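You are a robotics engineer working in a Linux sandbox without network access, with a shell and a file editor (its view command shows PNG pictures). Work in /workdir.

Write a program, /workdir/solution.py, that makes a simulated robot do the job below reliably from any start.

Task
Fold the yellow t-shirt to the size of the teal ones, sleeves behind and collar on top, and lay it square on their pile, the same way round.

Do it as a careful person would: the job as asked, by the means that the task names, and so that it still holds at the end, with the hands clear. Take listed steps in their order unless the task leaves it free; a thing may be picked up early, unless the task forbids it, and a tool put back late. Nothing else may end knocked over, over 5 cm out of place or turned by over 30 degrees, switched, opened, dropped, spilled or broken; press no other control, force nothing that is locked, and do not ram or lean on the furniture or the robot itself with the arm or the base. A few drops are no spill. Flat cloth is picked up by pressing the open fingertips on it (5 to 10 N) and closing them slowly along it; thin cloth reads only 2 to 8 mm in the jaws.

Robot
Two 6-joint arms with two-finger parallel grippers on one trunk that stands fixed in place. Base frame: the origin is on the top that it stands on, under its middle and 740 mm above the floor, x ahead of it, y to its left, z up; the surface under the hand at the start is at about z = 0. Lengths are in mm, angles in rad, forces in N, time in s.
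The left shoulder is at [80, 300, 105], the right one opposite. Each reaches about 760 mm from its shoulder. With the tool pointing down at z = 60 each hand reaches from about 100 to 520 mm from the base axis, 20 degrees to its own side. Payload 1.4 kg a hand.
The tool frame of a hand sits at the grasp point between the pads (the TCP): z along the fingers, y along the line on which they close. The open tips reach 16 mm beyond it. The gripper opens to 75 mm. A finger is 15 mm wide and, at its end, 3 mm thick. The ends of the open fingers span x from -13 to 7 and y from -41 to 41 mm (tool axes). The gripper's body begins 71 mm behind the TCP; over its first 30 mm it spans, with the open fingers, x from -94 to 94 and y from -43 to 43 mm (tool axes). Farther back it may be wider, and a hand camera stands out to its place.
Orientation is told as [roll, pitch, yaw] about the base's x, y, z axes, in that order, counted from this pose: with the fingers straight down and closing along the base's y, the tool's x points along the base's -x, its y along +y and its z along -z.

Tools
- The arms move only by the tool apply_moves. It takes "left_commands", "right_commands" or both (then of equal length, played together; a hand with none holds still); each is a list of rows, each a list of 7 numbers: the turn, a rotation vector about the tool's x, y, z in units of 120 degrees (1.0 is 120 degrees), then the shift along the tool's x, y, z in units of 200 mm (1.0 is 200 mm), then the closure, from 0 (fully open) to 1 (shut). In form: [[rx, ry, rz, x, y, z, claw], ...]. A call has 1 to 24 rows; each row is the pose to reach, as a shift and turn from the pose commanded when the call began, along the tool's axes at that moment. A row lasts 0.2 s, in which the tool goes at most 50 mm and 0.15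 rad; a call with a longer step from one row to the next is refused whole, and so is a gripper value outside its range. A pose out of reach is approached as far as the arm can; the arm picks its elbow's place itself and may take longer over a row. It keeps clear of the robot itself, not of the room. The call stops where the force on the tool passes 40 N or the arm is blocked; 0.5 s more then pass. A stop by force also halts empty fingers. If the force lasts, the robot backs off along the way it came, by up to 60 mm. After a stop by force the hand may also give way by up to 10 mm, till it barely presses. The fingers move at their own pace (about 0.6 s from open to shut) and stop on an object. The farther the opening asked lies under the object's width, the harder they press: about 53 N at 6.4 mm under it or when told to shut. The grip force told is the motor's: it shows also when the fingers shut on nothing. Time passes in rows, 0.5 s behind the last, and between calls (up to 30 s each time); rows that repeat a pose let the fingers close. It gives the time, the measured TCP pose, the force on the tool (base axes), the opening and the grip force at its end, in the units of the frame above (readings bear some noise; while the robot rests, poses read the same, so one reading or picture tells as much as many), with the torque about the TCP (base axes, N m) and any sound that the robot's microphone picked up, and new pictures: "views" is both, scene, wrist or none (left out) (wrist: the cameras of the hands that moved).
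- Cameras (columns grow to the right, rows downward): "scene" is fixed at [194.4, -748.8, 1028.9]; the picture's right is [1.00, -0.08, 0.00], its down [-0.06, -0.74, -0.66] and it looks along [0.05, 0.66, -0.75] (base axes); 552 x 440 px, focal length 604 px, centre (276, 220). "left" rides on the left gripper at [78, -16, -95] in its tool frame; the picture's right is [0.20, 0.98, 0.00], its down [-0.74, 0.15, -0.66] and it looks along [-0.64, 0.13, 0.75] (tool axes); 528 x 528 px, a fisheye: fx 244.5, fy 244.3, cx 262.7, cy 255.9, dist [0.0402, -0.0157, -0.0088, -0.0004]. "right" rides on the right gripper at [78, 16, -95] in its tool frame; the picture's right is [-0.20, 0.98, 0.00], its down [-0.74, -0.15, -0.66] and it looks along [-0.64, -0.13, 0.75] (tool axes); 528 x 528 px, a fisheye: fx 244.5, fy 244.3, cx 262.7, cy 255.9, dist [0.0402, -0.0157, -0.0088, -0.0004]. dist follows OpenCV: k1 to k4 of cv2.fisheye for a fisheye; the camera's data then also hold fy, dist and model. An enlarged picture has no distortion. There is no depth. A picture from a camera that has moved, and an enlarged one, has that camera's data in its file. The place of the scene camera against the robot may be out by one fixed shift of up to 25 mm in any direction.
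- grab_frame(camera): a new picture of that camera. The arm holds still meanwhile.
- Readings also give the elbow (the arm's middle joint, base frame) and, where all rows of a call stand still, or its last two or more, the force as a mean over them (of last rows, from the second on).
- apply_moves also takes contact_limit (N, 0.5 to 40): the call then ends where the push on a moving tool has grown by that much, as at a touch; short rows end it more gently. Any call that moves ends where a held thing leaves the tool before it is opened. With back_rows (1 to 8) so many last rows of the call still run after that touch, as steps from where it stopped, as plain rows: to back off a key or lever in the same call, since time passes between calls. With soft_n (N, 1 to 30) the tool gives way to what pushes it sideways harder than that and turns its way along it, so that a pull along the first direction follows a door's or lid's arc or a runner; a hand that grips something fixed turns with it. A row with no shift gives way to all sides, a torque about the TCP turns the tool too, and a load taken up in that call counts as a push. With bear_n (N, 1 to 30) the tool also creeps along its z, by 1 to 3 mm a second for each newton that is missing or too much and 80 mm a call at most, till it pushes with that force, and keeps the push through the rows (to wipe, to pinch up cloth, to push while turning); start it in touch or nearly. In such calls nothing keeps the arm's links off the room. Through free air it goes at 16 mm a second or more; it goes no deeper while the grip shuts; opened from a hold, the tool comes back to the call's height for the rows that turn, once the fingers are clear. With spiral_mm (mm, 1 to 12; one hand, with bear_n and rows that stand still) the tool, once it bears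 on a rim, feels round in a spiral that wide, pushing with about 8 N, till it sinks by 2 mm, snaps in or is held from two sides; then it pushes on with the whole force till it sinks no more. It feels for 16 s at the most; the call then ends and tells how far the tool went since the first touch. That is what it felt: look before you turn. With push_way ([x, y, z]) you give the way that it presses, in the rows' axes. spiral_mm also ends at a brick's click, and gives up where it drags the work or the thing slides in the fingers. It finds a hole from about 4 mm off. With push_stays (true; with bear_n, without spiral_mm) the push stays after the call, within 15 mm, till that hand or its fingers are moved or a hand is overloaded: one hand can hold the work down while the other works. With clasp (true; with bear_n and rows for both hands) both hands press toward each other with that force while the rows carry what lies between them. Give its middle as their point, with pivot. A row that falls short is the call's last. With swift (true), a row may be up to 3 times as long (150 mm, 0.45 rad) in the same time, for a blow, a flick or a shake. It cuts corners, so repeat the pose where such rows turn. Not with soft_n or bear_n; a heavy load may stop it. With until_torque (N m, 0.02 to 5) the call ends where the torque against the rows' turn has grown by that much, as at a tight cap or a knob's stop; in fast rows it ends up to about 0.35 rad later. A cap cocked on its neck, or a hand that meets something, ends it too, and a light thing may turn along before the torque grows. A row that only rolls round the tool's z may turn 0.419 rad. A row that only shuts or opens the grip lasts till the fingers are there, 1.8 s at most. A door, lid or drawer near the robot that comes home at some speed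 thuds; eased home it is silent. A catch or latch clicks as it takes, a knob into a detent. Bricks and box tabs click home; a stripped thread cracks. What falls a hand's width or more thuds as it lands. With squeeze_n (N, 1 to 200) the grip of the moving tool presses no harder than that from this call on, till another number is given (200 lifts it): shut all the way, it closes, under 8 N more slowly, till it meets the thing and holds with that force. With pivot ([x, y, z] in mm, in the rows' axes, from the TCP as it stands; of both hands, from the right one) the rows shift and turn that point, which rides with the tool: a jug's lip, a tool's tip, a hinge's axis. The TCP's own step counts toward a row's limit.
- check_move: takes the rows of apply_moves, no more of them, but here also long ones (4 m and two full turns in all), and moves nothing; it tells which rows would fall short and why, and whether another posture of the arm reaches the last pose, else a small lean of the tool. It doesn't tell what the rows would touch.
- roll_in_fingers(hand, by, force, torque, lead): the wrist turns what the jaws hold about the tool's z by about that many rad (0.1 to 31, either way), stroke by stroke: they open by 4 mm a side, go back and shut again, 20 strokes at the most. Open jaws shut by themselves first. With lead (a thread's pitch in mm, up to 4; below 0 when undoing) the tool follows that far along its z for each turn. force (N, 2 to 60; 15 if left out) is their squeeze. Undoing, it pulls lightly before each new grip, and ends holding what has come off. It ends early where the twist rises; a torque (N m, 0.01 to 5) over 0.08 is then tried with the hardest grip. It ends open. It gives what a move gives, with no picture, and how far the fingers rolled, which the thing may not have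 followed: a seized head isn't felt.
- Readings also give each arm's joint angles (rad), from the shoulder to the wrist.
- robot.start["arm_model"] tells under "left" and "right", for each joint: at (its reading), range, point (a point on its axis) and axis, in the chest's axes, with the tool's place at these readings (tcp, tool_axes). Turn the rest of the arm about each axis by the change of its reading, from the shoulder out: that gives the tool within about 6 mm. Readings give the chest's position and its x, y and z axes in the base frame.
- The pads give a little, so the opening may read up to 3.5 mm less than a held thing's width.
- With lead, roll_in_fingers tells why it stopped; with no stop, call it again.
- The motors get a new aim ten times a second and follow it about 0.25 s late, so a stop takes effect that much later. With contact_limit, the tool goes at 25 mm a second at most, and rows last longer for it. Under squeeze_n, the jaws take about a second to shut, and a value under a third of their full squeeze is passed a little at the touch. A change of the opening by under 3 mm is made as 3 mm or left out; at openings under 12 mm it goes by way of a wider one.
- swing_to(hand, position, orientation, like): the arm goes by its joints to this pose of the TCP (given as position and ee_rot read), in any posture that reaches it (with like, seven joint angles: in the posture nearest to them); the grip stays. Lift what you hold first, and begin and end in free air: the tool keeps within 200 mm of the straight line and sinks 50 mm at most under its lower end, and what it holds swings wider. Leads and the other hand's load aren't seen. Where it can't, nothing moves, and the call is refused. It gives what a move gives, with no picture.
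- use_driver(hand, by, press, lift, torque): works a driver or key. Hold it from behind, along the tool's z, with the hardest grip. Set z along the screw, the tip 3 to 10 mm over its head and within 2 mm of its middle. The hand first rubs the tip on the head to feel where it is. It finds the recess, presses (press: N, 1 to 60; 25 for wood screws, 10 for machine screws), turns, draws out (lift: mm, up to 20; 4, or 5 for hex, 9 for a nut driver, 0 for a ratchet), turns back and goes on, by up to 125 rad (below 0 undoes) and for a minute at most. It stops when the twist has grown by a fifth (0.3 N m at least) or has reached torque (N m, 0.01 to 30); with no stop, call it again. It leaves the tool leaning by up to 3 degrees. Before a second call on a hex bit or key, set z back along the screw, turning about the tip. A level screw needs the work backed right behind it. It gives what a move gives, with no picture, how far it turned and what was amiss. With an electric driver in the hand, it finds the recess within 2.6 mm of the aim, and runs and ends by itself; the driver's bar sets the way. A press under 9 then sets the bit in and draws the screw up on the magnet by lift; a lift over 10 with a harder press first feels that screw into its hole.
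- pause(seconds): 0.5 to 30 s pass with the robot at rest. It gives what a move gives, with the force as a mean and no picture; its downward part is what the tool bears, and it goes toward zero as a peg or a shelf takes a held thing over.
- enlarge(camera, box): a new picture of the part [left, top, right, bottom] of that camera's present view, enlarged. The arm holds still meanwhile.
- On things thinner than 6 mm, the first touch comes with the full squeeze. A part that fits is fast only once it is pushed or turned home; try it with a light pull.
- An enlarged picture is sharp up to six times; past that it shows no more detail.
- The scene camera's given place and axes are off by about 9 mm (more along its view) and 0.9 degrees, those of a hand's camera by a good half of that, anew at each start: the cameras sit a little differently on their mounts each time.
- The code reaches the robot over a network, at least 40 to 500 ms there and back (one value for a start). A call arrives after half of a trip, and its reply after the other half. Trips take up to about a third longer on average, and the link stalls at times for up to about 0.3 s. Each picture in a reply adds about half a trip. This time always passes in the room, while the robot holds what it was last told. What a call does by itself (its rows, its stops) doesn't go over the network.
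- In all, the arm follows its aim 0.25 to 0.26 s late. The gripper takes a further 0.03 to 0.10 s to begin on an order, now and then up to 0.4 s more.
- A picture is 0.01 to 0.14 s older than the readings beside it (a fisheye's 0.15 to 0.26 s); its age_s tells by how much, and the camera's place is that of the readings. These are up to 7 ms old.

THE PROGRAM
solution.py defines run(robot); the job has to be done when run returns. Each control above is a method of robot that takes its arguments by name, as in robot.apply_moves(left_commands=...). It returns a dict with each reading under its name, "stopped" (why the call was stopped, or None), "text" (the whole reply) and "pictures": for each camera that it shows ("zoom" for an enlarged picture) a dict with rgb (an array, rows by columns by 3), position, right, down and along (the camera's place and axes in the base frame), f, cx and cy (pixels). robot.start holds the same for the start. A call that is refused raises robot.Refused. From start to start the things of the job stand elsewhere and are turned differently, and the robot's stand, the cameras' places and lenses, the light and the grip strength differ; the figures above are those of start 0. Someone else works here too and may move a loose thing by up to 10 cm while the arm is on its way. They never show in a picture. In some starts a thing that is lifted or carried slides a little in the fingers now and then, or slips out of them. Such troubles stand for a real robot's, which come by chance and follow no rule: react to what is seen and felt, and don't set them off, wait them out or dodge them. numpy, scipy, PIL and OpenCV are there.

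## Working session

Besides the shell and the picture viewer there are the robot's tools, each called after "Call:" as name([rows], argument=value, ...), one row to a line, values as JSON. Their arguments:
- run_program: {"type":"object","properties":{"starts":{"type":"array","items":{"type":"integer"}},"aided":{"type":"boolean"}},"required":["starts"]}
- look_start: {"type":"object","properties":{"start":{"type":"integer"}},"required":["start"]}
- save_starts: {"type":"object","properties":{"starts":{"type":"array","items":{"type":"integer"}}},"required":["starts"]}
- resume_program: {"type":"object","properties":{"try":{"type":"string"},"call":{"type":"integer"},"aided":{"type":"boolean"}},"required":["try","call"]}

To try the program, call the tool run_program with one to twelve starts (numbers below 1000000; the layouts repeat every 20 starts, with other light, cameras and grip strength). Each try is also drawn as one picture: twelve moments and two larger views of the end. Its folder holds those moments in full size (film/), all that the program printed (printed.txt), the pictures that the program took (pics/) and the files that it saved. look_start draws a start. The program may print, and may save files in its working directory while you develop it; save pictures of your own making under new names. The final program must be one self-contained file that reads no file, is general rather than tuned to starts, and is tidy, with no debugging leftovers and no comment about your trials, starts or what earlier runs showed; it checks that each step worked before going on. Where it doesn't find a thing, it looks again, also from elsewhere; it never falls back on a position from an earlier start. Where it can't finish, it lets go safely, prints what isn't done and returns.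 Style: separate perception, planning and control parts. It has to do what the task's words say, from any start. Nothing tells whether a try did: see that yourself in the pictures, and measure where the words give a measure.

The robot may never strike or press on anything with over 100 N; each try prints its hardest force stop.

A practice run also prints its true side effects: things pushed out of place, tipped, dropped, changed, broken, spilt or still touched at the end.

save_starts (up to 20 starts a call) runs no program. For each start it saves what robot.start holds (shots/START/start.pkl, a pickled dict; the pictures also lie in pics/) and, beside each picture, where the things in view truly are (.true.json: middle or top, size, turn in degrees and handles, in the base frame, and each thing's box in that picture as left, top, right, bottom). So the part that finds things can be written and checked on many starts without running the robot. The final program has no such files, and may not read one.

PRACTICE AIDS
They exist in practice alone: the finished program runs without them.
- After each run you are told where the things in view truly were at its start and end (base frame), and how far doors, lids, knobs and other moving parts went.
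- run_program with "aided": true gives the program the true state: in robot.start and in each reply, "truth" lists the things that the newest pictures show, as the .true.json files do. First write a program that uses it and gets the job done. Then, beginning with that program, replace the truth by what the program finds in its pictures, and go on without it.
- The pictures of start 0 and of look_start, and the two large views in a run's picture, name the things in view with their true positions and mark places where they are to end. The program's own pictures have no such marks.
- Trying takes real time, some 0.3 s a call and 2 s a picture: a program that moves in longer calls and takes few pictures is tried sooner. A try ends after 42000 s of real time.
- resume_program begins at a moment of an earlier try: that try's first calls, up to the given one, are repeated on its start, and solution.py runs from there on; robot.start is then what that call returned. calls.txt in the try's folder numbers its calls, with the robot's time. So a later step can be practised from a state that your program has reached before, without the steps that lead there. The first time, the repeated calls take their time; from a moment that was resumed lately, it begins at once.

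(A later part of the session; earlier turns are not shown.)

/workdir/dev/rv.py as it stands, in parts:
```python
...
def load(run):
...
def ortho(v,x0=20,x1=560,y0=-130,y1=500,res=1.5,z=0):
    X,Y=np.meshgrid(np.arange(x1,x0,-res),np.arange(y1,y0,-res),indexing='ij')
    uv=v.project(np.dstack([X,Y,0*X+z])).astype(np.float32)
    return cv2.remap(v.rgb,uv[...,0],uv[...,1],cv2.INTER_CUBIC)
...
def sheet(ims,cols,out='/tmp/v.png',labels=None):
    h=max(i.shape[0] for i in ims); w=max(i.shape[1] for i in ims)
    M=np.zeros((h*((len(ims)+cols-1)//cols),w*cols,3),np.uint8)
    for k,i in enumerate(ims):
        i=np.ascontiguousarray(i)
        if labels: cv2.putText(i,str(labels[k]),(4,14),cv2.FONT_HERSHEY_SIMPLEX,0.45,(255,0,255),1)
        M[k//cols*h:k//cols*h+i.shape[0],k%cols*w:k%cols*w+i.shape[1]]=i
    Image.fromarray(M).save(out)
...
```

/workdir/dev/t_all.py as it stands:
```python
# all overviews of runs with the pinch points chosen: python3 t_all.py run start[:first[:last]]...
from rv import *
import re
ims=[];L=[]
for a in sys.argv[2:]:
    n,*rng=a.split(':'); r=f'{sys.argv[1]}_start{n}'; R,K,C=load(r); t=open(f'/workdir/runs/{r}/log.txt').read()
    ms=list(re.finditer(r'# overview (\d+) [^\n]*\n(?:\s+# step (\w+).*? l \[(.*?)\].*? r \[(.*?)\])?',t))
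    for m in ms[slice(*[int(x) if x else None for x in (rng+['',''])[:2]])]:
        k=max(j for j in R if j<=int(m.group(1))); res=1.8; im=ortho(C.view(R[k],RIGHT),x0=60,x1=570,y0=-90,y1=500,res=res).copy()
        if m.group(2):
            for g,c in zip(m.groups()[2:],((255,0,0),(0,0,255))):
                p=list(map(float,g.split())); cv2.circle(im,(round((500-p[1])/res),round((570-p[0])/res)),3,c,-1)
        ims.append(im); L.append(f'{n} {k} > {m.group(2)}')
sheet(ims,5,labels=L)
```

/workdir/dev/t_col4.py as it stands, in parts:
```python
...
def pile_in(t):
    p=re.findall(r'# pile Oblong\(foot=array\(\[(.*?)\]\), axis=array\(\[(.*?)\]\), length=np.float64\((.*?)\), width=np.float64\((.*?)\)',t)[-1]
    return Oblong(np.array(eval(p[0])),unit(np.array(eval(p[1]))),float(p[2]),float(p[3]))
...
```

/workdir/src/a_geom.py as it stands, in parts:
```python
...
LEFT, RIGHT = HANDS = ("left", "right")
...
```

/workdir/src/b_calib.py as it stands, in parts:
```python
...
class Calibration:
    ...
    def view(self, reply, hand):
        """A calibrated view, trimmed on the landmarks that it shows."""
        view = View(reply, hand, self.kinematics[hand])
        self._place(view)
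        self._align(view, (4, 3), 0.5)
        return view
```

Call:
run_program(starts=[24,25,26,27,28,29,30,31,32,33,34,35])

```text
start 24: the program ran to its end; ended at 194 s after 63 calls; force stops 0; side effects: none; picture: runs/011_start24/film.png
truly, at the start (base frame, mm): yellow t-shirt middle [261.0, 213.0, 32.0], its own corners (two of the hem, then the upper outer ends) [[265.0, 134.0, 1.0], [257.0, 206.0, 1.0], [359.0, 262.0, 1.0], [184.0, 158.0, 1.0]], the middle of its top edge [283.0, 297.0, 5.0], 20% lying open; folded teal t-shirt middle [335.0, -178.0, 40.0], turned 83.0 degrees; folded teal t-shirt middle [325.0, -174.0, 19.0], turned 81.0 degrees; white board middle [329.0, -182.0, 5.0], turned 82.0 degrees
truly, at the end (base frame, mm): yellow t-shirt middle [340.0, -174.0, 64.0], its own corners (two of the hem, then the upper outer ends) [[237.0, -197.0, 52.0], [224.0, -126.0, 51.0], [320.0, -205.0, 66.0], [347.0, -144.0, 52.0]], the middle of its top edge [272.0, -152.0, 96.0], 26% lying open
Looking again, as a hand fell short of its aim
Not done: the shirt is on the pile, but a second fold is practised.
sim 63 calls, real 3182

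start 25: the program ran to its end; ended at 461 s after 156 calls; force stops 1, the hardest at 40 N; side effects: none; picture: runs/011_start25/film.png
truly, at the start (base frame, mm): yellow t-shirt middle [279.0, 207.0, 32.0], its own corners (two of the hem, then the upper outer ends) [[275.0, 286.0, 1.0], [283.0, 214.0, 1.0], [181.0, 158.0, 1.0], [356.0, 262.0, 1.0]], the middle of its top edge [257.0, 123.0, 5.0], 20% lying open; folded teal t-shirt middle [334.0, -180.0, 40.0], turned 103.0 degrees; folded teal t-shirt middle [324.0, -192.0, 19.0], turned 101.0 degrees; white board middle [330.0, -185.0, 5.0], turned 102.0 degrees
truly, at the end (base frame, mm): yellow t-shirt middle [347.0, 179.0, 4.0], its own corners (two of the hem, then the upper outer ends) [[213.0, 375.0, 22.0], [109.0, 115.0, 16.0], [403.0, -48.0, 11.0], [524.0, 360.0, -11.0]], the middle of its top edge [521.0, 111.0, -17.0], 87% lying open; folded teal t-shirt middle [334.0, -180.0, 40.0], turned 103.0 degrees; folded teal t-shirt middle [324.0, -192.0, 19.0], turned 101.0 degrees; white board middle [330.0, -185.0, 5.0], turned 102.0 degrees
Looking again, as a hand fell short of its aim
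Looking again, as a hand fell short of its aim
Not done: the shirt is not folded on the pile, as too many moves went wrong.
sim 156 calls, real 5454

start 26: the program ran to its end; ended at 344 s after 101 calls; force stops 0; side effects: none; picture: runs/011_start26/film.png
truly, at the start (base frame, mm): yellow t-shirt middle [279.0, 207.0, 32.0], its own corners (two of the hem, then the upper outer ends) [[275.0, 286.0, 1.0], [283.0, 214.0, 1.0], [181.0, 158.0, 1.0], [356.0, 262.0, 1.0]], the middle of its top edge [257.0, 123.0, 5.0], 20% lying open; folded teal t-shirt middle [310.0, -184.0, 40.0], turned 89.0 degrees; folded teal t-shirt middle [300.0, -186.0, 19.0], turned 87.0 degrees; white board middle [305.0, -189.0, 5.0], turned 88.0 degrees
truly, at the end (base frame, mm): yellow t-shirt middle [269.0, 161.0, 12.0], its own corners (two of the hem, then the upper outer ends) [[416.0, 105.0, 14.0], [219.0, 82.0, 43.0], [206.0, -21.0, 11.0], [322.0, 316.0, 1.0]], the middle of its top edge [157.0, 205.0, 5.0], 53% lying open; folded teal t-shirt middle [310.0, -184.0, 40.0], turned 89.0 degrees; folded teal t-shirt middle [300.0, -186.0, 19.0], turned 87.0 degrees; white board middle [305.0, -189.0, 5.0], turned 88.0 degrees
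Folding the shirt again, as a second fold is practised
Looking again, as the shirt has been moved
Not done: the shirt is not folded on the pile, as too many moves went wrong.
sim 101 calls, real 5255

start 27: the program ran to its end; ended at 183 s after 62 calls; force stops 0; side effects: none; picture: runs/011_start27/film.png
truly, at the start (base frame, mm): yellow t-shirt middle [279.0, 207.0, 32.0], its own corners (two of the hem, then the upper outer ends) [[275.0, 286.0, 1.0], [283.0, 214.0, 1.0], [181.0, 158.0, 1.0], [356.0, 262.0, 1.0]], the middle of its top edge [257.0, 123.0, 5.0], 20% lying open; folded teal t-shirt middle [318.0, -194.0, 40.0], turned 86.0 degrees; folded teal t-shirt middle [308.0, -193.0, 19.0], turned 83.0 degrees; white board middle [312.0, -198.0, 5.0], turned 85.0 degrees
truly, at the end (base frame, mm): yellow t-shirt middle [314.0, -188.0, 67.0], its own corners (two of the hem, then the upper outer ends) [[217.0, -190.0, 52.0], [235.0, -134.0, 53.0], [317.0, -214.0, 83.0], [286.0, -241.0, 51.0]], the middle of its top edge [221.0, -160.0, 58.0], 26% lying open
Looking again, as the shirt has been moved
Folding the shirt again, as a part of it sticks out
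Looking again, as the right hand caught no cloth
Not done: the shirt is on the pile, but its collar is out of place.
sim 62 calls, real 2870

start 28: the program ran to its end; ended at 356 s after 102 calls; force stops 0; side effects: none; picture: runs/011_start28/film.png
truly, at the start (base frame, mm): yellow t-shirt middle [279.0, 207.0, 32.0], its own corners (two of the hem, then the upper outer ends) [[275.0, 286.0, 1.0], [283.0, 214.0, 1.0], [181.0, 158.0, 1.0], [356.0, 262.0, 1.0]], the middle of its top edge [257.0, 123.0, 5.0], 20% lying open; folded teal t-shirt middle [313.0, -188.0, 40.0], turned 86.0 degrees; folded teal t-shirt middle [303.0, -187.0, 19.0], turned 84.0 degrees; white board middle [308.0, -192.0, 5.0], turned 85.0 degrees
truly, at the end (base frame, mm): yellow t-shirt middle [331.0, 187.0, 3.0], its own corners (two of the hem, then the upper outer ends) [[187.0, 393.0, 2.0], [94.0, 94.0, 2.0], [370.0, -64.0, 7.0], [485.0, 388.0, 17.0]], the middle of its top edge [520.0, 140.0, -6.0], 94% lying open; folded teal t-shirt middle [313.0, -188.0, 40.0], turned 86.0 degrees; folded teal t-shirt middle [303.0, -187.0, 19.0], turned 84.0 degrees; white board middle [308.0, -192.0, 5.0], turned 85.0 degrees
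Folding the shirt again, as a second fold is practised
Not done: the shirt is not folded on the pile, as too many moves went wrong.
sim 102 calls, real 5540

start 29: the program ran to its end; ended at 353 s after 107 calls; force stops 0; side effects: none; picture: runs/011_start29/film.png
truly, at the start (base frame, mm): yellow t-shirt middle [279.0, 207.0, 32.0], its own corners (two of the hem, then the upper outer ends) [[275.0, 286.0, 1.0], [283.0, 214.0, 1.0], [181.0, 158.0, 1.0], [356.0, 262.0, 1.0]], the middle of its top edge [257.0, 123.0, 5.0], 20% lying open; folded teal t-shirt middle [319.0, -181.0, 40.0], turned 83.0 degrees; folded teal t-shirt middle [309.0, -177.0, 19.0], turned 80.0 degrees; white board middle [314.0, -185.0, 5.0], turned 82.0 degrees
truly, at the end (base frame, mm): yellow t-shirt middle [201.0, 167.0, 14.0], its own corners (two of the hem, then the upper outer ends) [[333.0, 147.0, 12.0], [157.0, 77.0, 14.0], [184.0, 11.0, 17.0], [220.0, 367.0, 20.0]], the middle of its top edge [288.0, 171.0, 2.0], 37% lying open; folded teal t-shirt middle [319.0, -181.0, 40.0], turned 83.0 degrees; folded teal t-shirt middle [309.0, -177.0, 19.0], turned 80.0 degrees; white board middle [314.0, -185.0, 5.0], turned 82.0 degrees
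Folding the shirt again, as a second fold is practised
Not done: the shirt is not folded on the pile, as too many moves went wrong.
sim 107 calls, real 5631

start 30: the program ran to its end; ended at 319 s after 103 calls; force stops 0; side effects: none; picture: runs/011_start30/film.png
truly, at the start (base frame, mm): yellow t-shirt middle [279.0, 207.0, 32.0], its own corners (two of the hem, then the upper outer ends) [[275.0, 286.0, 1.0], [283.0, 214.0, 1.0], [181.0, 158.0, 1.0], [356.0, 262.0, 1.0]], the middle of its top edge [257.0, 123.0, 5.0], 20% lying open; folded teal t-shirt middle [301.0, -189.0, 40.0], turned 77.0 degrees; folded teal t-shirt middle [291.0, -188.0, 19.0], turned 74.0 degrees; white board middle [295.0, -192.0, 5.0], turned 75.0 degrees
truly, at the end (base frame, mm): yellow t-shirt middle [350.0, 162.0, 6.0], its own corners (two of the hem, then the upper outer ends) [[174.0, 17.0, 6.0], [480.0, -26.0, 14.0], [518.0, 313.0, -51.0], [213.0, 148.0, 1.0]], the middle of its top edge [352.0, 253.0, 2.0], 64% lying open; folded teal t-shirt middle [301.0, -189.0, 40.0], turned 77.0 degrees; folded teal t-shirt middle [291.0, -188.0, 19.0], turned 74.0 degrees; white board middle [295.0, -192.0, 5.0], turned 75.0 degrees
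Not done: the shirt is not folded on the pile, as too many moves went wrong.
sim 103 calls, real 5342

start 31: the program ran to its end; ended at 352 s after 103 calls; force stops 0; side effects: none; picture: runs/011_start31/film.png
truly, at the start (base frame, mm): yellow t-shirt middle [279.0, 207.0, 32.0], its own corners (two of the hem, then the upper outer ends) [[275.0, 286.0, 1.0], [283.0, 214.0, 1.0], [181.0, 158.0, 1.0], [356.0, 262.0, 1.0]], the middle of its top edge [257.0, 123.0, 5.0], 20% lying open; folded teal t-shirt middle [289.0, -180.0, 40.0], turned 79.0 degrees; folded teal t-shirt middle [279.0, -178.0, 19.0], turned 76.0 degrees; white board middle [283.0, -183.0, 5.0], turned 77.0 degrees
truly, at the end (base frame, mm): yellow t-shirt middle [221.0, 205.0, 10.0], its own corners (two of the hem, then the upper outer ends) [[289.0, 360.0, 6.0], [223.0, 207.0, 1.0], [154.0, 16.0, 31.0], [391.0, 332.0, 8.0]], the middle of its top edge [297.0, 90.0, 2.0], 49% lying open; folded teal t-shirt middle [289.0, -180.0, 40.0], turned 79.0 degrees; folded teal t-shirt middle [279.0, -178.0, 19.0], turned 76.0 degrees; white board middle [283.0, -183.0, 5.0], turned 77.0 degrees
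Not done: the shirt is not folded on the pile, as too many moves went wrong.
sim 103 calls, real 5353

start 32: the program ran to its end; ended at 353 s after 112 calls; force stops 0; side effects: none; picture: runs/011_start32/film.png
truly, at the start (base frame, mm): yellow t-shirt middle [279.0, 207.0, 32.0], its own corners (two of the hem, then the upper outer ends) [[275.0, 286.0, 1.0], [283.0, 214.0, 1.0], [181.0, 158.0, 1.0], [356.0, 262.0, 1.0]], the middle of its top edge [257.0, 123.0, 5.0], 20% lying open; folded teal t-shirt middle [326.0, -183.0, 40.0], turned 82.0 degrees; folded teal t-shirt middle [317.0, -180.0, 19.0], turned 79.0 degrees; white board middle [321.0, -187.0, 5.0], turned 81.0 degrees
truly, at the end (base frame, mm): yellow t-shirt middle [275.0, 163.0, 5.0], its own corners (two of the hem, then the upper outer ends) [[498.0, 317.0, 2.0], [475.0, 0.0, 11.0], [160.0, -34.0, 1.0], [206.0, 400.0, 13.0]], the middle of its top edge [230.0, 147.0, 6.0], 78% lying open; folded teal t-shirt middle [326.0, -183.0, 40.0], turned 82.0 degrees; folded teal t-shirt middle [317.0, -180.0, 19.0], turned 79.0 degrees; white board middle [321.0, -187.0, 5.0], turned 81.0 degrees
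Not done: the shirt is not folded on the pile, as too many moves went wrong.
sim 112 calls, real 5237

start 33: the program ran to its end; ended at 418 s after 118 calls; force stops 0; side effects: none; picture: runs/011_start33/film.png
truly, at the start (base frame, mm): yellow t-shirt middle [261.0, 213.0, 32.0], its own corners (two of the hem, then the upper outer ends) [[265.0, 134.0, 1.0], [257.0, 206.0, 1.0], [359.0, 262.0, 1.0], [184.0, 158.0, 1.0]], the middle of its top edge [283.0, 297.0, 5.0], 20% lying open; folded teal t-shirt middle [289.0, -183.0, 40.0], turned 86.0 degrees; folded teal t-shirt middle [279.0, -182.0, 19.0], turned 83.0 degrees; white board middle [283.0, -187.0, 5.0], turned 84.0 degrees
truly, at the end (base frame, mm): yellow t-shirt middle [253.0, 190.0, 9.0], its own corners (two of the hem, then the upper outer ends) [[289.0, 95.0, 3.0], [128.0, 8.0, 2.0], [409.0, 102.0, 7.0], [181.0, 413.0, 9.0]], the middle of its top edge [359.0, 293.0, 2.0], 54% lying open; folded teal t-shirt middle [289.0, -183.0, 40.0], turned 86.0 degrees; folded teal t-shirt middle [279.0, -182.0, 19.0], turned 83.0 degrees; white board middle [283.0, -187.0, 5.0], turned 84.0 degrees
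Folding the shirt again, as a second fold is practised
Looking again, as stopped in row 4 (left hand): the held thing left the tool; the commanded pose is now the measured one
Not done: the shirt is not folded on the pile, as too many moves went wrong.
sim 118 calls, real 5847

start 34: the program ran to its end; ended at 324 s after 101 calls; force stops 0; side effects: none; picture: runs/011_start34/film.png
truly, at the start (base frame, mm): yellow t-shirt middle [279.0, 207.0, 32.0], its own corners (two of the hem, then the upper outer ends) [[275.0, 286.0, 1.0], [283.0, 214.0, 1.0], [181.0, 158.0, 1.0], [356.0, 262.0, 1.0]], the middle of its top edge [257.0, 123.0, 5.0], 20% lying open; folded teal t-shirt middle [314.0, -173.0, 40.0], turned 100.0 degrees; folded teal t-shirt middle [304.0, -185.0, 19.0], turned 98.0 degrees; white board middle [310.0, -179.0, 5.0], turned 99.0 degrees
truly, at the end (base frame, mm): yellow t-shirt middle [328.0, -166.0, 61.0], its own corners (two of the hem, then the upper outer ends) [[227.0, -203.0, 52.0], [214.0, -149.0, 52.0], [330.0, -197.0, 60.0], [313.0, -136.0, 52.0]], the middle of its top edge [220.0, -175.0, 58.0], 29% lying open
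Folding the shirt again, as a part of it sticks out
Done.
sim 101 calls, real 5420

start 35: the program ran to its end; ended at 311 s after 98 calls; force stops 0; side effects: none; picture: runs/011_start35/film.png
truly, at the start (base frame, mm): yellow t-shirt middle [261.0, 213.0, 32.0], its own corners (two of the hem, then the upper outer ends) [[265.0, 134.0, 1.0], [257.0, 206.0, 1.0], [359.0, 262.0, 1.0], [184.0, 158.0, 1.0]], the middle of its top edge [283.0, 297.0, 5.0], 20% lying open; folded teal t-shirt middle [306.0, -192.0, 40.0], turned 86.0 degrees; folded teal t-shirt middle [296.0, -191.0, 19.0], turned 83.0 degrees; white board middle [301.0, -196.0, 5.0], turned 85.0 degrees
truly, at the end (base frame, mm): yellow t-shirt middle [299.0, 200.0, 6.0], its own corners (two of the hem, then the upper outer ends) [[467.0, 302.0, 2.0], [330.0, 7.0, 2.0], [268.0, 44.0, 21.0], [402.0, 423.0, 10.0]], the middle of its top edge [396.0, 159.0, 6.0], 55% lying open
Looking again, as a hand fell short of its aim
Looking again, as a hand fell short of its aim
Not done: the shirt is not folded on the pile, as too many moves went wrong.
sim 98 calls, real 4332
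```

```bash
cd /workdir/dev; cat > seq.sh <<'E'
#!/bin/sh
# step sequence of each run of a batch
for d in /workdir/runs/$1_start*; do echo -n "${d##*start}: "; grep -E "# (step|final|print Looking|ruled)|STOP" $d/log.txt | sed -E 's/ *# step (\w+).*/\1/; s/ *# final ([0-9]+) (.*)/FINAL\1\2/; s/ *# print Looking again, as (.{0,28}).*/!(\1)/; s/ *# ruled out (.*)/X/; s/^([0-9]+) .*STOP (.{0,50}).*/STOP\1(\2)/' | tr '\n' ' ' | sed -E 's/spread/sp/g; s/flatten/fl/g; s/halve/ha/g; s/turn /tu /g; s/stack/ST/g; s/(X )(X )+/XX /g' | cut -c1-330; echo; done
E
chmod +x seq.sh; ./seq.sh 011 | grep .; grep -H "out of reach" ../runs/011_start*/log.txt | sed -E 's/.*start([0-9]+).log.txt:([0-9]+).*as far as the arm can:/\1 \2/' | cut -c1-130; grep -H "check_move" ../runs/011_start*/log.txt | grep -v "every row" | sed -E 's/.*start([0-9]+).log.txt:([0-9]+) check_move rows ([0-9]+) t=\S+ real \S+/\1 \2 \3/' | cut -c1-170 | awk '{c[$1]++; if (c[$1]<4) print}'; python3 t_fin.py 011 24 26 27 28 29 33 34 34:1 27:1
```

```text
24: sp tu fl ha XX ST !(a hand fell short of its aim) FINAL62[] 
25: sp fl ha sp sp fl STOP59(stopped in row 11 (right hand): the force on the t) !(a hand fell short of its aim) tu X fl tu XX !(a hand fell short of its aim) XX fl 
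26: sp fl ha ST FINAL47[] sp sp tu fl !(the shirt has been moved) fl ha sp 
27: sp !(the shirt has been moved) sp fl ha X ST FINAL55['a part of it sticks out'] sp !(the right hand caught no clo) FINAL61['its collar is out of place'] 
28: sp fl ha ST FINAL47[] sp sp sp sp fl tu fl 
29: sp fl ha X ST FINAL49[] sp sp tu X fl ha sp sp 
30: sp fl ha sp sp fl ha XX sp tu sp tu 
31: sp fl ha XX sp fl sp fl ha sp fl sp 
32: sp fl ha XX sp sp fl ha XX sp fl sp sp 
33: sp tu X fl ha ST FINAL60[] sp XX sp STOP80(stopped in row 4 (left hand): the held thing left ) !(stopped in row 4 (left hand)) sp sp fl sp 
34: sp fl ha X ST FINAL49['a part of it sticks out'] sp sp tu X fl ha ST FINAL100[] 
35: sp tu fl !(a hand fell short of its aim) fl !(a hand fell short of its aim) fl ha sp fl sp fl ha 
24 58 row 3 (row 3: the arm would meet the other arm; short by 10.0 mm and 0.0 rad)
25 61 row 13 (row 13: the arm would meet the robot's body; short by 13.0 mm and 0.017 rad) | stops so far: 1, the hardest at 40 N
25 91 row 23 (row 23: the arm would meet the other arm; short by 11.0 mm and 0.052 rad) | stops so far: 1, the hardest at 40 N
25 96 row 22 (row 22: the arm would meet the other arm; short by 51.0 mm and 0.227 rad) | stops so far: 1, the hardest at 40 N
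25 115 row 1 (row 1: the arm would meet the other arm; short by 6.0 mm and 0.157 rad) | stops so far: 1, the 
25 129 row 3 (row 3: the arm would meet the other arm; short by 4.0 mm and 0.087 rad) | stops so far: 1, the hardest at 40 N
25 130 row 1 (row 1: the arm would meet the other arm; short by 10.0 mm and 0.227 rad) | stops so far: 1, the hardest at 40 N
25 135 row 23 (row 23: the arm would meet the other arm; short by 8.0 mm and 0.035 rad) | stops so far: 1, the hardest at 40 N
25 140 row 22 (row 22: the arm would meet the other arm; short by 27.0 mm and 0.122 rad) | stops so far: 1, the hardest at 40 N
25 145 row 18 (row 18: the arm would meet the other arm; short by 12.0 mm and 0.017 rad) | stops so far: 1, the hardest at 40 N
33 30 row 23 (row 23: the arm would meet the other arm; short by 7.0 mm and 0.035 rad)
35 32 row 1 (row 1: the arm would meet the other arm; short by 16.0 mm and 0.035 rad) | the left forearm leant on something, up to
35 39 row 1 (row 1: the arm would meet the other arm; short by 4.0 mm and 0.0 rad) | the left forearm leant on something, up to 7 
24 47 22   right hand would fall short: row 13 (row 13: joint 4 at its end (1 is at the shoulder); short by 25.0 mm and 4.66 rad; no clear posture reaches the last pose f
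24 49 22   right hand would fall short: row 13 (row 13: joint 4 at its end (1 is at the shoulder); short by 26.0 mm and 4.974 rad; another posture of the arm reaches the 
25 75 21   right hand would fall short: row 1 (row 1: the arm would meet the other arm; short by 60.0 mm and 0.105 rad; no clear posture reaches the last pose from here; 
25 102 21   right hand would fall short: row 1 (row 1: the arm would meet the other arm; short by 83.0 mm and 0.157 rad; another posture of the arm reaches the last pose)
25 104 21   right hand would fall short: row 1 (row 1: the arm would meet the other arm; short by 83.0 mm and 0.157 rad; no clear posture reaches the last pose from here;
27 45 22   left hand would fall short: row 2 (row 2: the arm would meet the robot's body; short by 28.0 mm and 0.052 rad; no clear posture reaches the last pose from here
29 39 22   right hand would fall short: row 13 (row 13: joint 4 at its end (1 is at the shoulder); short by 27.0 mm and 4.73 rad; no clear posture reaches the last pose f
29 74 21   right hand would fall short: row 1 (row 1: the arm would meet the other arm; short by 72.0 mm and 0.105 rad; no clear posture reaches the last pose from here; 
30 70 22   right hand would fall short: row 13, 22 (row 13: joint 4 at its end (1 is at the shoulder); short by 27.0 mm and 5.027 rad; another posture of the arm reaches 
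30 72 22   right hand would fall short: row 22 (row 22: the arm would meet the other arm; short by 29.0 mm and 0.0 rad; another posture of the arm reaches the last pose)
31 39 22   right hand would fall short: row 14 (row 14: joint 4 at its end (1 is at the shoulder); short by 11.0 mm and 4.503 rad; no clear posture reaches the last pose 
31 41 22   right hand would fall short: row 13, 22 (row 13: joint 4 at its end (1 is at the shoulder); short by 32.0 mm and 5.061 rad; no clear posture reaches the last p
32 39 22   right hand would fall short: row 13 (row 13: joint 4 at its end (1 is at the shoulder); short by 26.0 mm and 4.712 rad; another posture of the arm reaches the 
32 41 22   right hand would fall short: row 13 (row 13: joint 4 at its end (1 is at the shoulder); short by 26.0 mm and 5.044 rad; another posture of the arm reaches the 
32 74 22   right hand would fall short: row 13 (row 13: joint 4 at its end (1 is at the shoulder); short by 26.0 mm and 4.747 rad; another posture of the arm reaches the 
33 70 20   right hand would fall short: row 2, 3 (row 2: the arm would meet the robot's body; short by 51.0 mm and 0.087 rad; another posture of the arm reaches the last 
33 72 20   right hand would fall short: row 2, 3 (row 2: the arm would meet the robot's body; short by 84.0 mm and 0.14 rad; another posture of the arm reaches the last p
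33 74 20   right hand would fall short: row 2 (row 2: the arm would meet the robot's body; short by 11.0 mm and 0.017 rad; another posture of the arm reaches the last pos
34 39 22   left hand would fall short: row 2 (row 2: the arm would meet the robot's body; short by 13.0 mm and 0.017 rad; no clear posture reaches the last pose from here
34 74 21   right hand would fall short: row 1 (row 1: the arm would meet the other arm; short by 61.0 mm and 0.087 rad; another posture of the arm reaches the last pose)Traceback (most recent call last):
  File "/workdir/dev/t_fin.py", line 16, in <module>
    k=int(m[int(j or 0)]); v=C.view(R[k],RIGHT); im=ortho(v,x0=150,x1=490,y0=-350,y1=-10,res=0.9,z=65).copy()
                                    ~^^^
KeyError: 62
```

View /tmp/v.png

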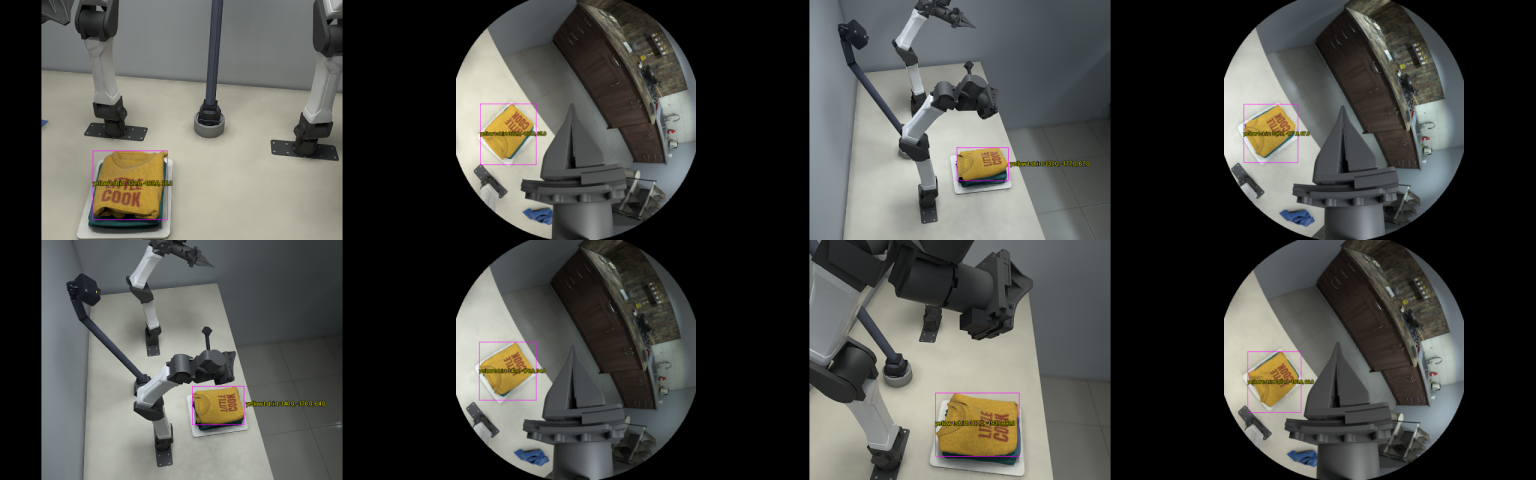

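```bash
cd /workdir/dev; sed -i 's/v=C.view(R\[k\],RIGHT); im=ortho(v,x0=150/v=C.view(R[max(j for j in R if j<=k)],RIGHT); im=ortho(v,x0=150/' t_fin.py; python3 t_fin.py 011 24 26 27 28 29 33 34 34:1; for n in 24 26 27 28 29 33 34; do echo -n "$n: "; grep -A40 "# step stack" ../runs/011_start$n/log.txt | grep -E "# (at|step stack)" | awk '/step/{c=0; printf "| %s %s ", $11, $NF; next} {c++; if (c>=2 && c<=6) print}' | sed -E 's/# at l tip.* w ([0-9.]+) r tip.* w ([0-9.]+)/\1,\2/' | tr -s '\n ' ' '; grep "# variant" ../runs/011_start$n/log.txt | cut -c14-; done
```

```text
24 pile 213x171 edges(collar,fold,far,near) [-4.  0. -2.  9.] out [6. 5. 1. 8.] size 210x178 box 220x187 collar [  2. -11.] 0
26 pile 213x170 edges(collar,fold,far,near) [-5. -5. -1. 17.] out [ 8.  3.  3. 11.] size 203x187 box 214x201 collar [ 16. -10.] 0
27 pile 213x170 edges(collar,fold,far,near) [-1. -6. -4. 13.] out [ 9.  5. 16. 12.] size 206x179 box 220x208 collar [12. -7.] 1
28 pile 213x170 edges(collar,fold,far,near) [ 3. -7.  4.  7.] out [ 8. 11. 10.  5.] size 209x181 box 227x196 collar [15. -7.] 0
29 pile 212x170 edges(collar,fold,far,near) [-5.  6. -1. 11.] out [2. 3. 7. 3.] size 213x180 box 218x190 collar [ -3. -15.] 0
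33 pile 211x171 edges(collar,fold,far,near) [ 4. -7.  4. 11.] out [ 9. 11.  4.  9.] size 208x186 box 227x198 collar [ 9. -0.] 0
34 pile 212x170 edges(collar,fold,far,near) [-1. -4.  8.  3.] out [14. 11.  2. 16.] size 207x181 box 232x199 collar [ 6. -3.] 1
34:1 pile 212x170 edges(collar,fold,far,near) [-7.  5.  6. 15.] out [4. 2. 2. 3.] size 211x191 box 216x196 collar [ -0. -11.] 0
24: | swerve 0.20 6.0,4.0 5.2,4.0 5.2,4.0 5.2,4.0 4.8,4.0 {'STACK_RAKE': 0.07, 'STACK_OPENING': 60.0}
26: | swerve -0.00 3.1,4.4 2.9,4.2 2.6,4.2 2.6,4.2 2.4,4.2 {'STACK_RAKE': 0.07, 'STACK_OPENING': 60.0}
27: | swerve 0.00 4.2,6.3 3.8,5.2 3.5,4.9 3.5,4.9 3.5,4.9 {'STACK_RAKE': 0.07, 'STACK_OPENING': 60.0}
28: | swerve 0.00 4.6,4.8 4.4,4.4 4.2,4.2 4.2,4.2 4.2,4.0 {'STACK_RAKE': 0.0, 'STACK_OPENING': 60.0}
29: | swerve 0.00 5.3,5.0 5.2,4.8 5.0,4.6 5.0,4.3 4.9,4.3 {'STACK_RAKE': 0.0, 'STACK_OPENING': 60.0}
33: | swerve 0.00 4.3,5.0 4.0,4.7 4.0,4.7 4.0,4.7 3.6,4.7 {'STACK_RAKE': 0.07, 'STACK_OPENING': 72.0}
34: | swerve 0.00 6.3,6.0 6.0,5.7 4.5,5.5 4.5,5.5 4.4,5.4 | swerve 0.00 6.5,5.3 6.0,5.1 4.8,5.2 4.8,5.1 4.7,5.1 {'STACK_RAKE': 0.07, 'STACK_OPENING': 72.0}
```

View /tmp/v.png

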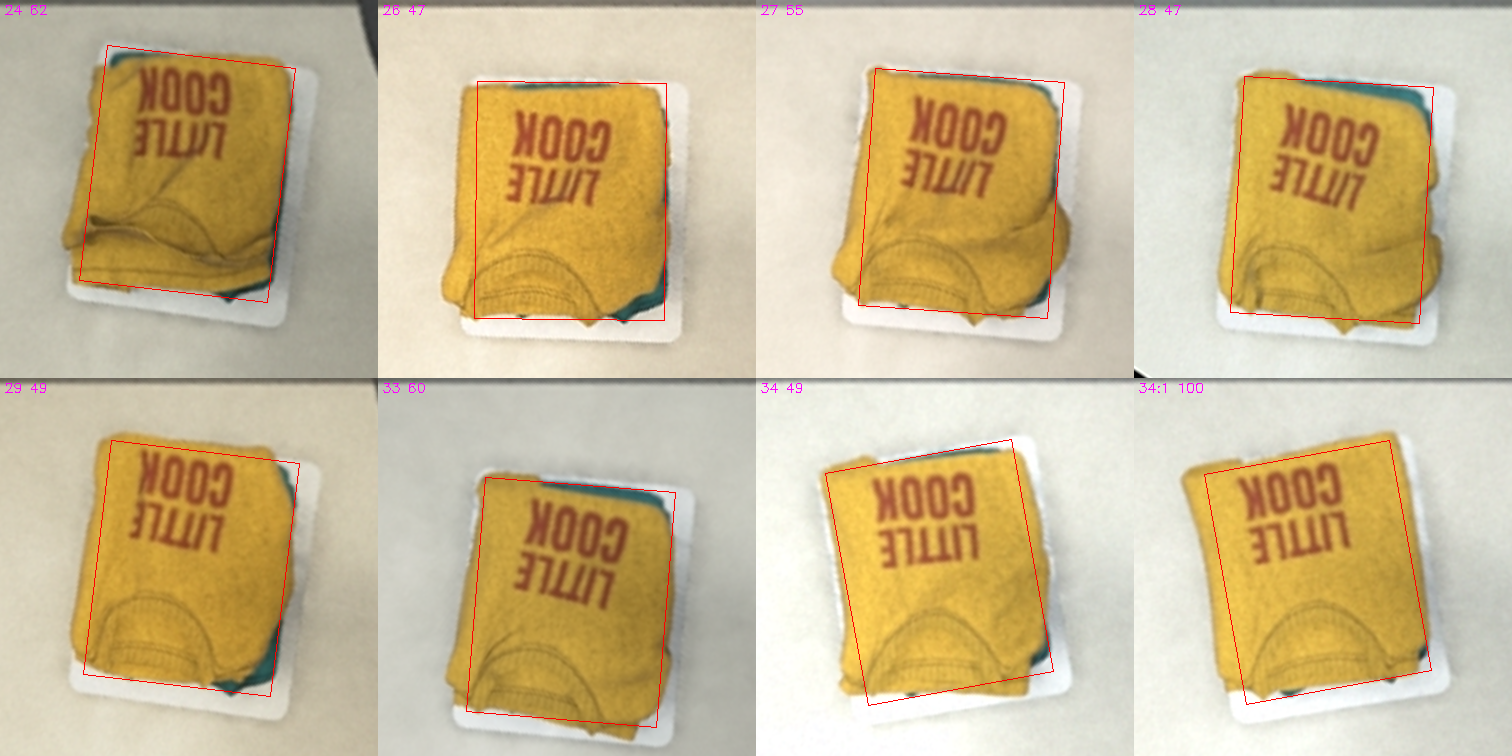

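```bash
cd /workdir/dev; python3 t_all.py 011 25:0:10 30:1:6 35:1:11; grep -h "# overview" ../runs/011_start{25,30,35}/log.txt | cut -c1-190 | sed -E 's/np.float64//g; s/\.[0-9]{3,}//g' | grep -E "None|Half" | head -12
```

```text
   # overview 37 area 78909 print 1.11 None
   # overview 83 area 140629 print 0.00 None
   # overview 37 area 78984 print 1.06 None
   # overview 68 area 79794 print 1.05 Half(foot=array([212.9, 233.3]), axis=array([ 0.94, -0.34]), length=(214), width=312.0, hem=(218))
   # overview 59 area 74775 print 1.10 None
   # overview 74 area 94115 print 0.11 None
```

View /tmp/v.png

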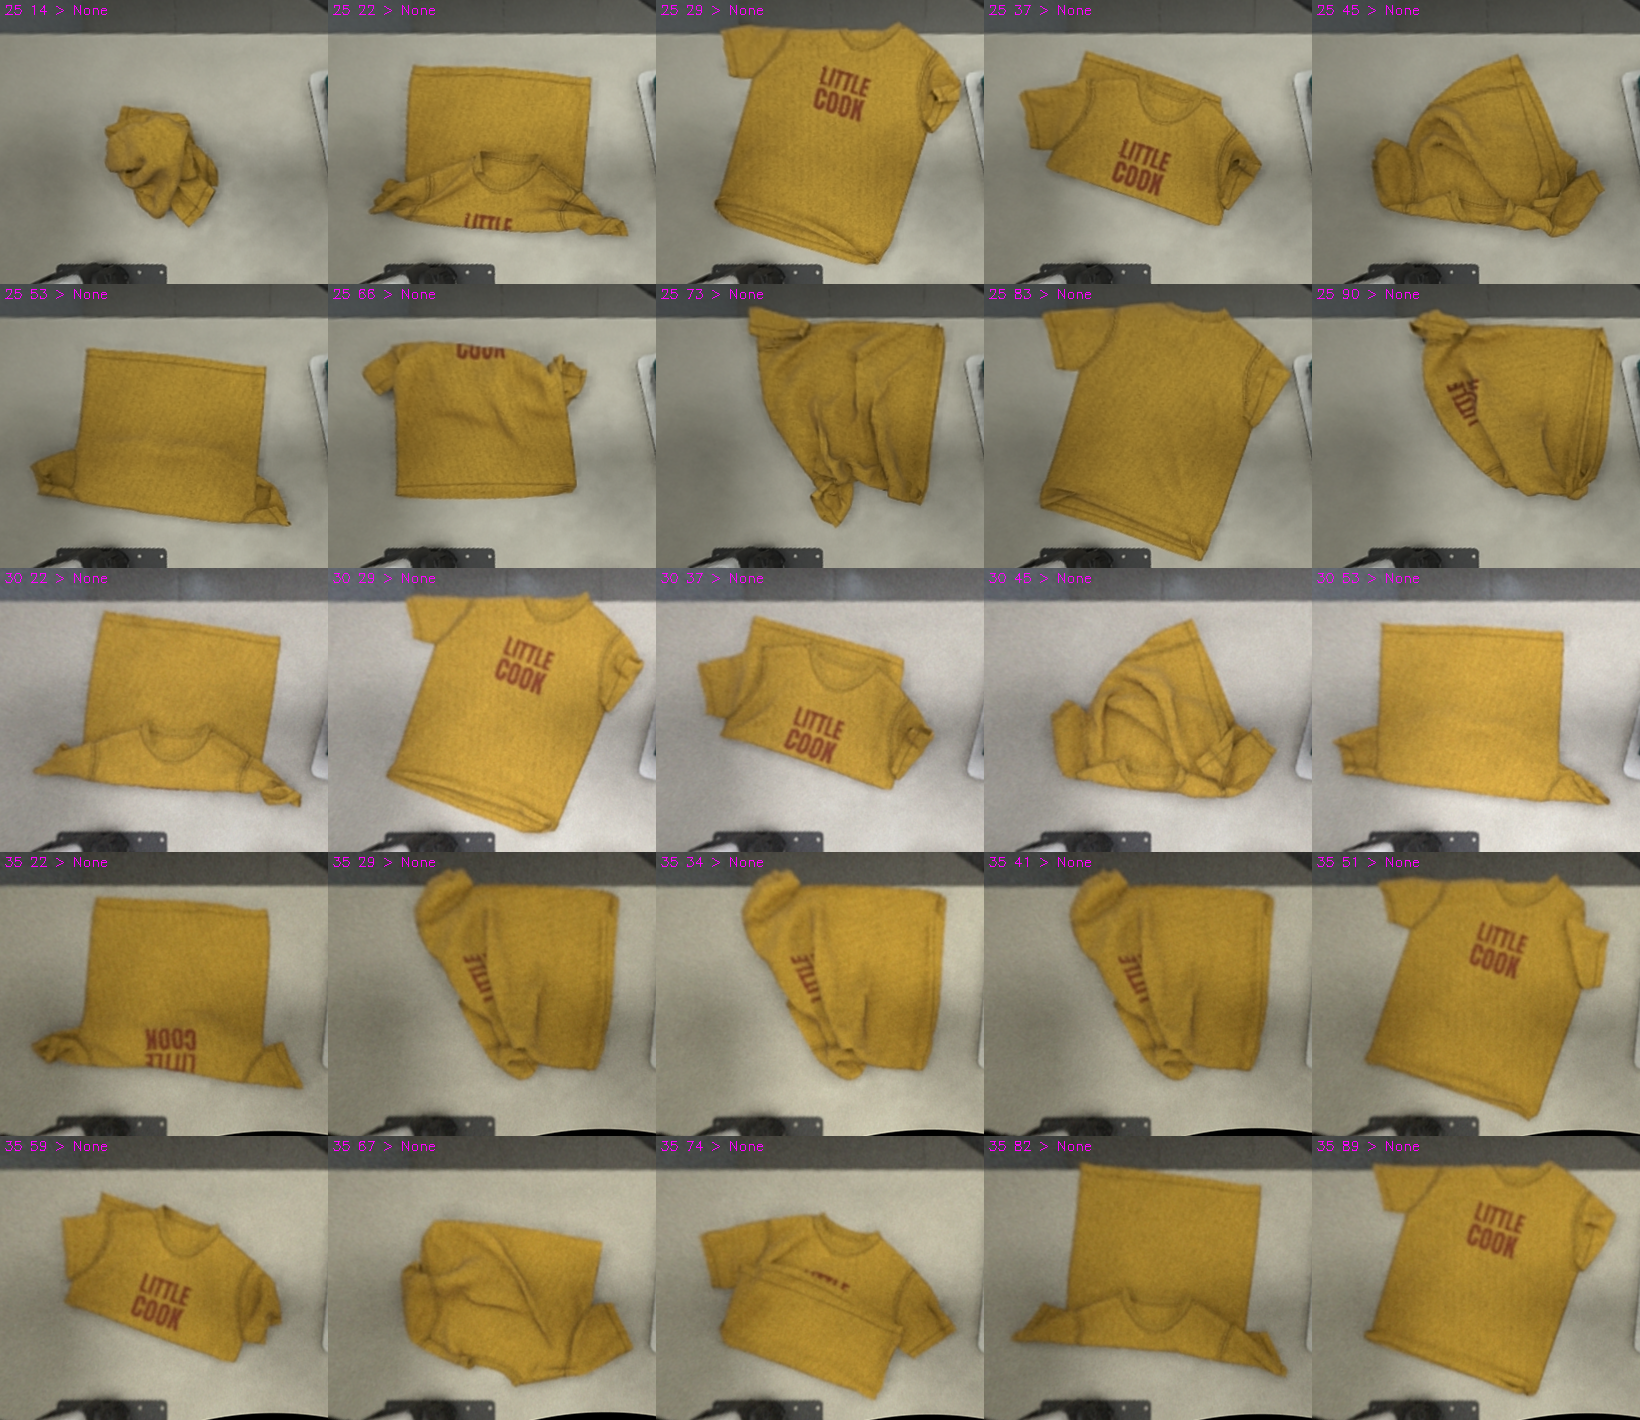

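```bash
cd /workdir/dev; cat > t_all.py <<'E'
# all overviews of runs with the pinch points chosen: python3 t_all.py run start[:first[:last]]...
from rv import *
import re
ims=[];L=[]; res=float(os.environ.get('RES',2.2))
for a in sys.argv[2:]:
    n,*rng=a.split(':'); r=f'{sys.argv[1]}_start{n}'; R,K,C=load(r); t=open(f'/workdir/runs/{r}/log.txt').read()
    parts=t.split('# overview ')[1:]
    for p in parts[slice(*[int(x) if x else None for x in (rng+['',''])[:2]])]:
        k=max(j for j in R if j<=int(p.split()[0])); im=ortho(C.view(R[k],RIGHT),x0=60,x1=570,y0=-90,y1=500,res=res).copy()
        m=re.search(r'# step (\w+).*? l \[(.*?)\].*? r \[(.*?)\]',p)
        if m:
            for g,c in zip(m.groups()[1:],((255,0,0),(0,0,255))):
                q=list(map(float,g.split())); cv2.circle(im,(round((500-q[1])/res),round((570-q[0])/res)),3,c,-1)
        ims.append(im); L.append(f'{n} {k} > {m and m.group(1)}')
sheet(ims,round(2.75*res),labels=L)
E
python3 t_all.py 011 26:4:10 28:4:10 29:4:10 33:5:11 34:4:9 24:2:3 31:3:9
```

```text
(no output)
```

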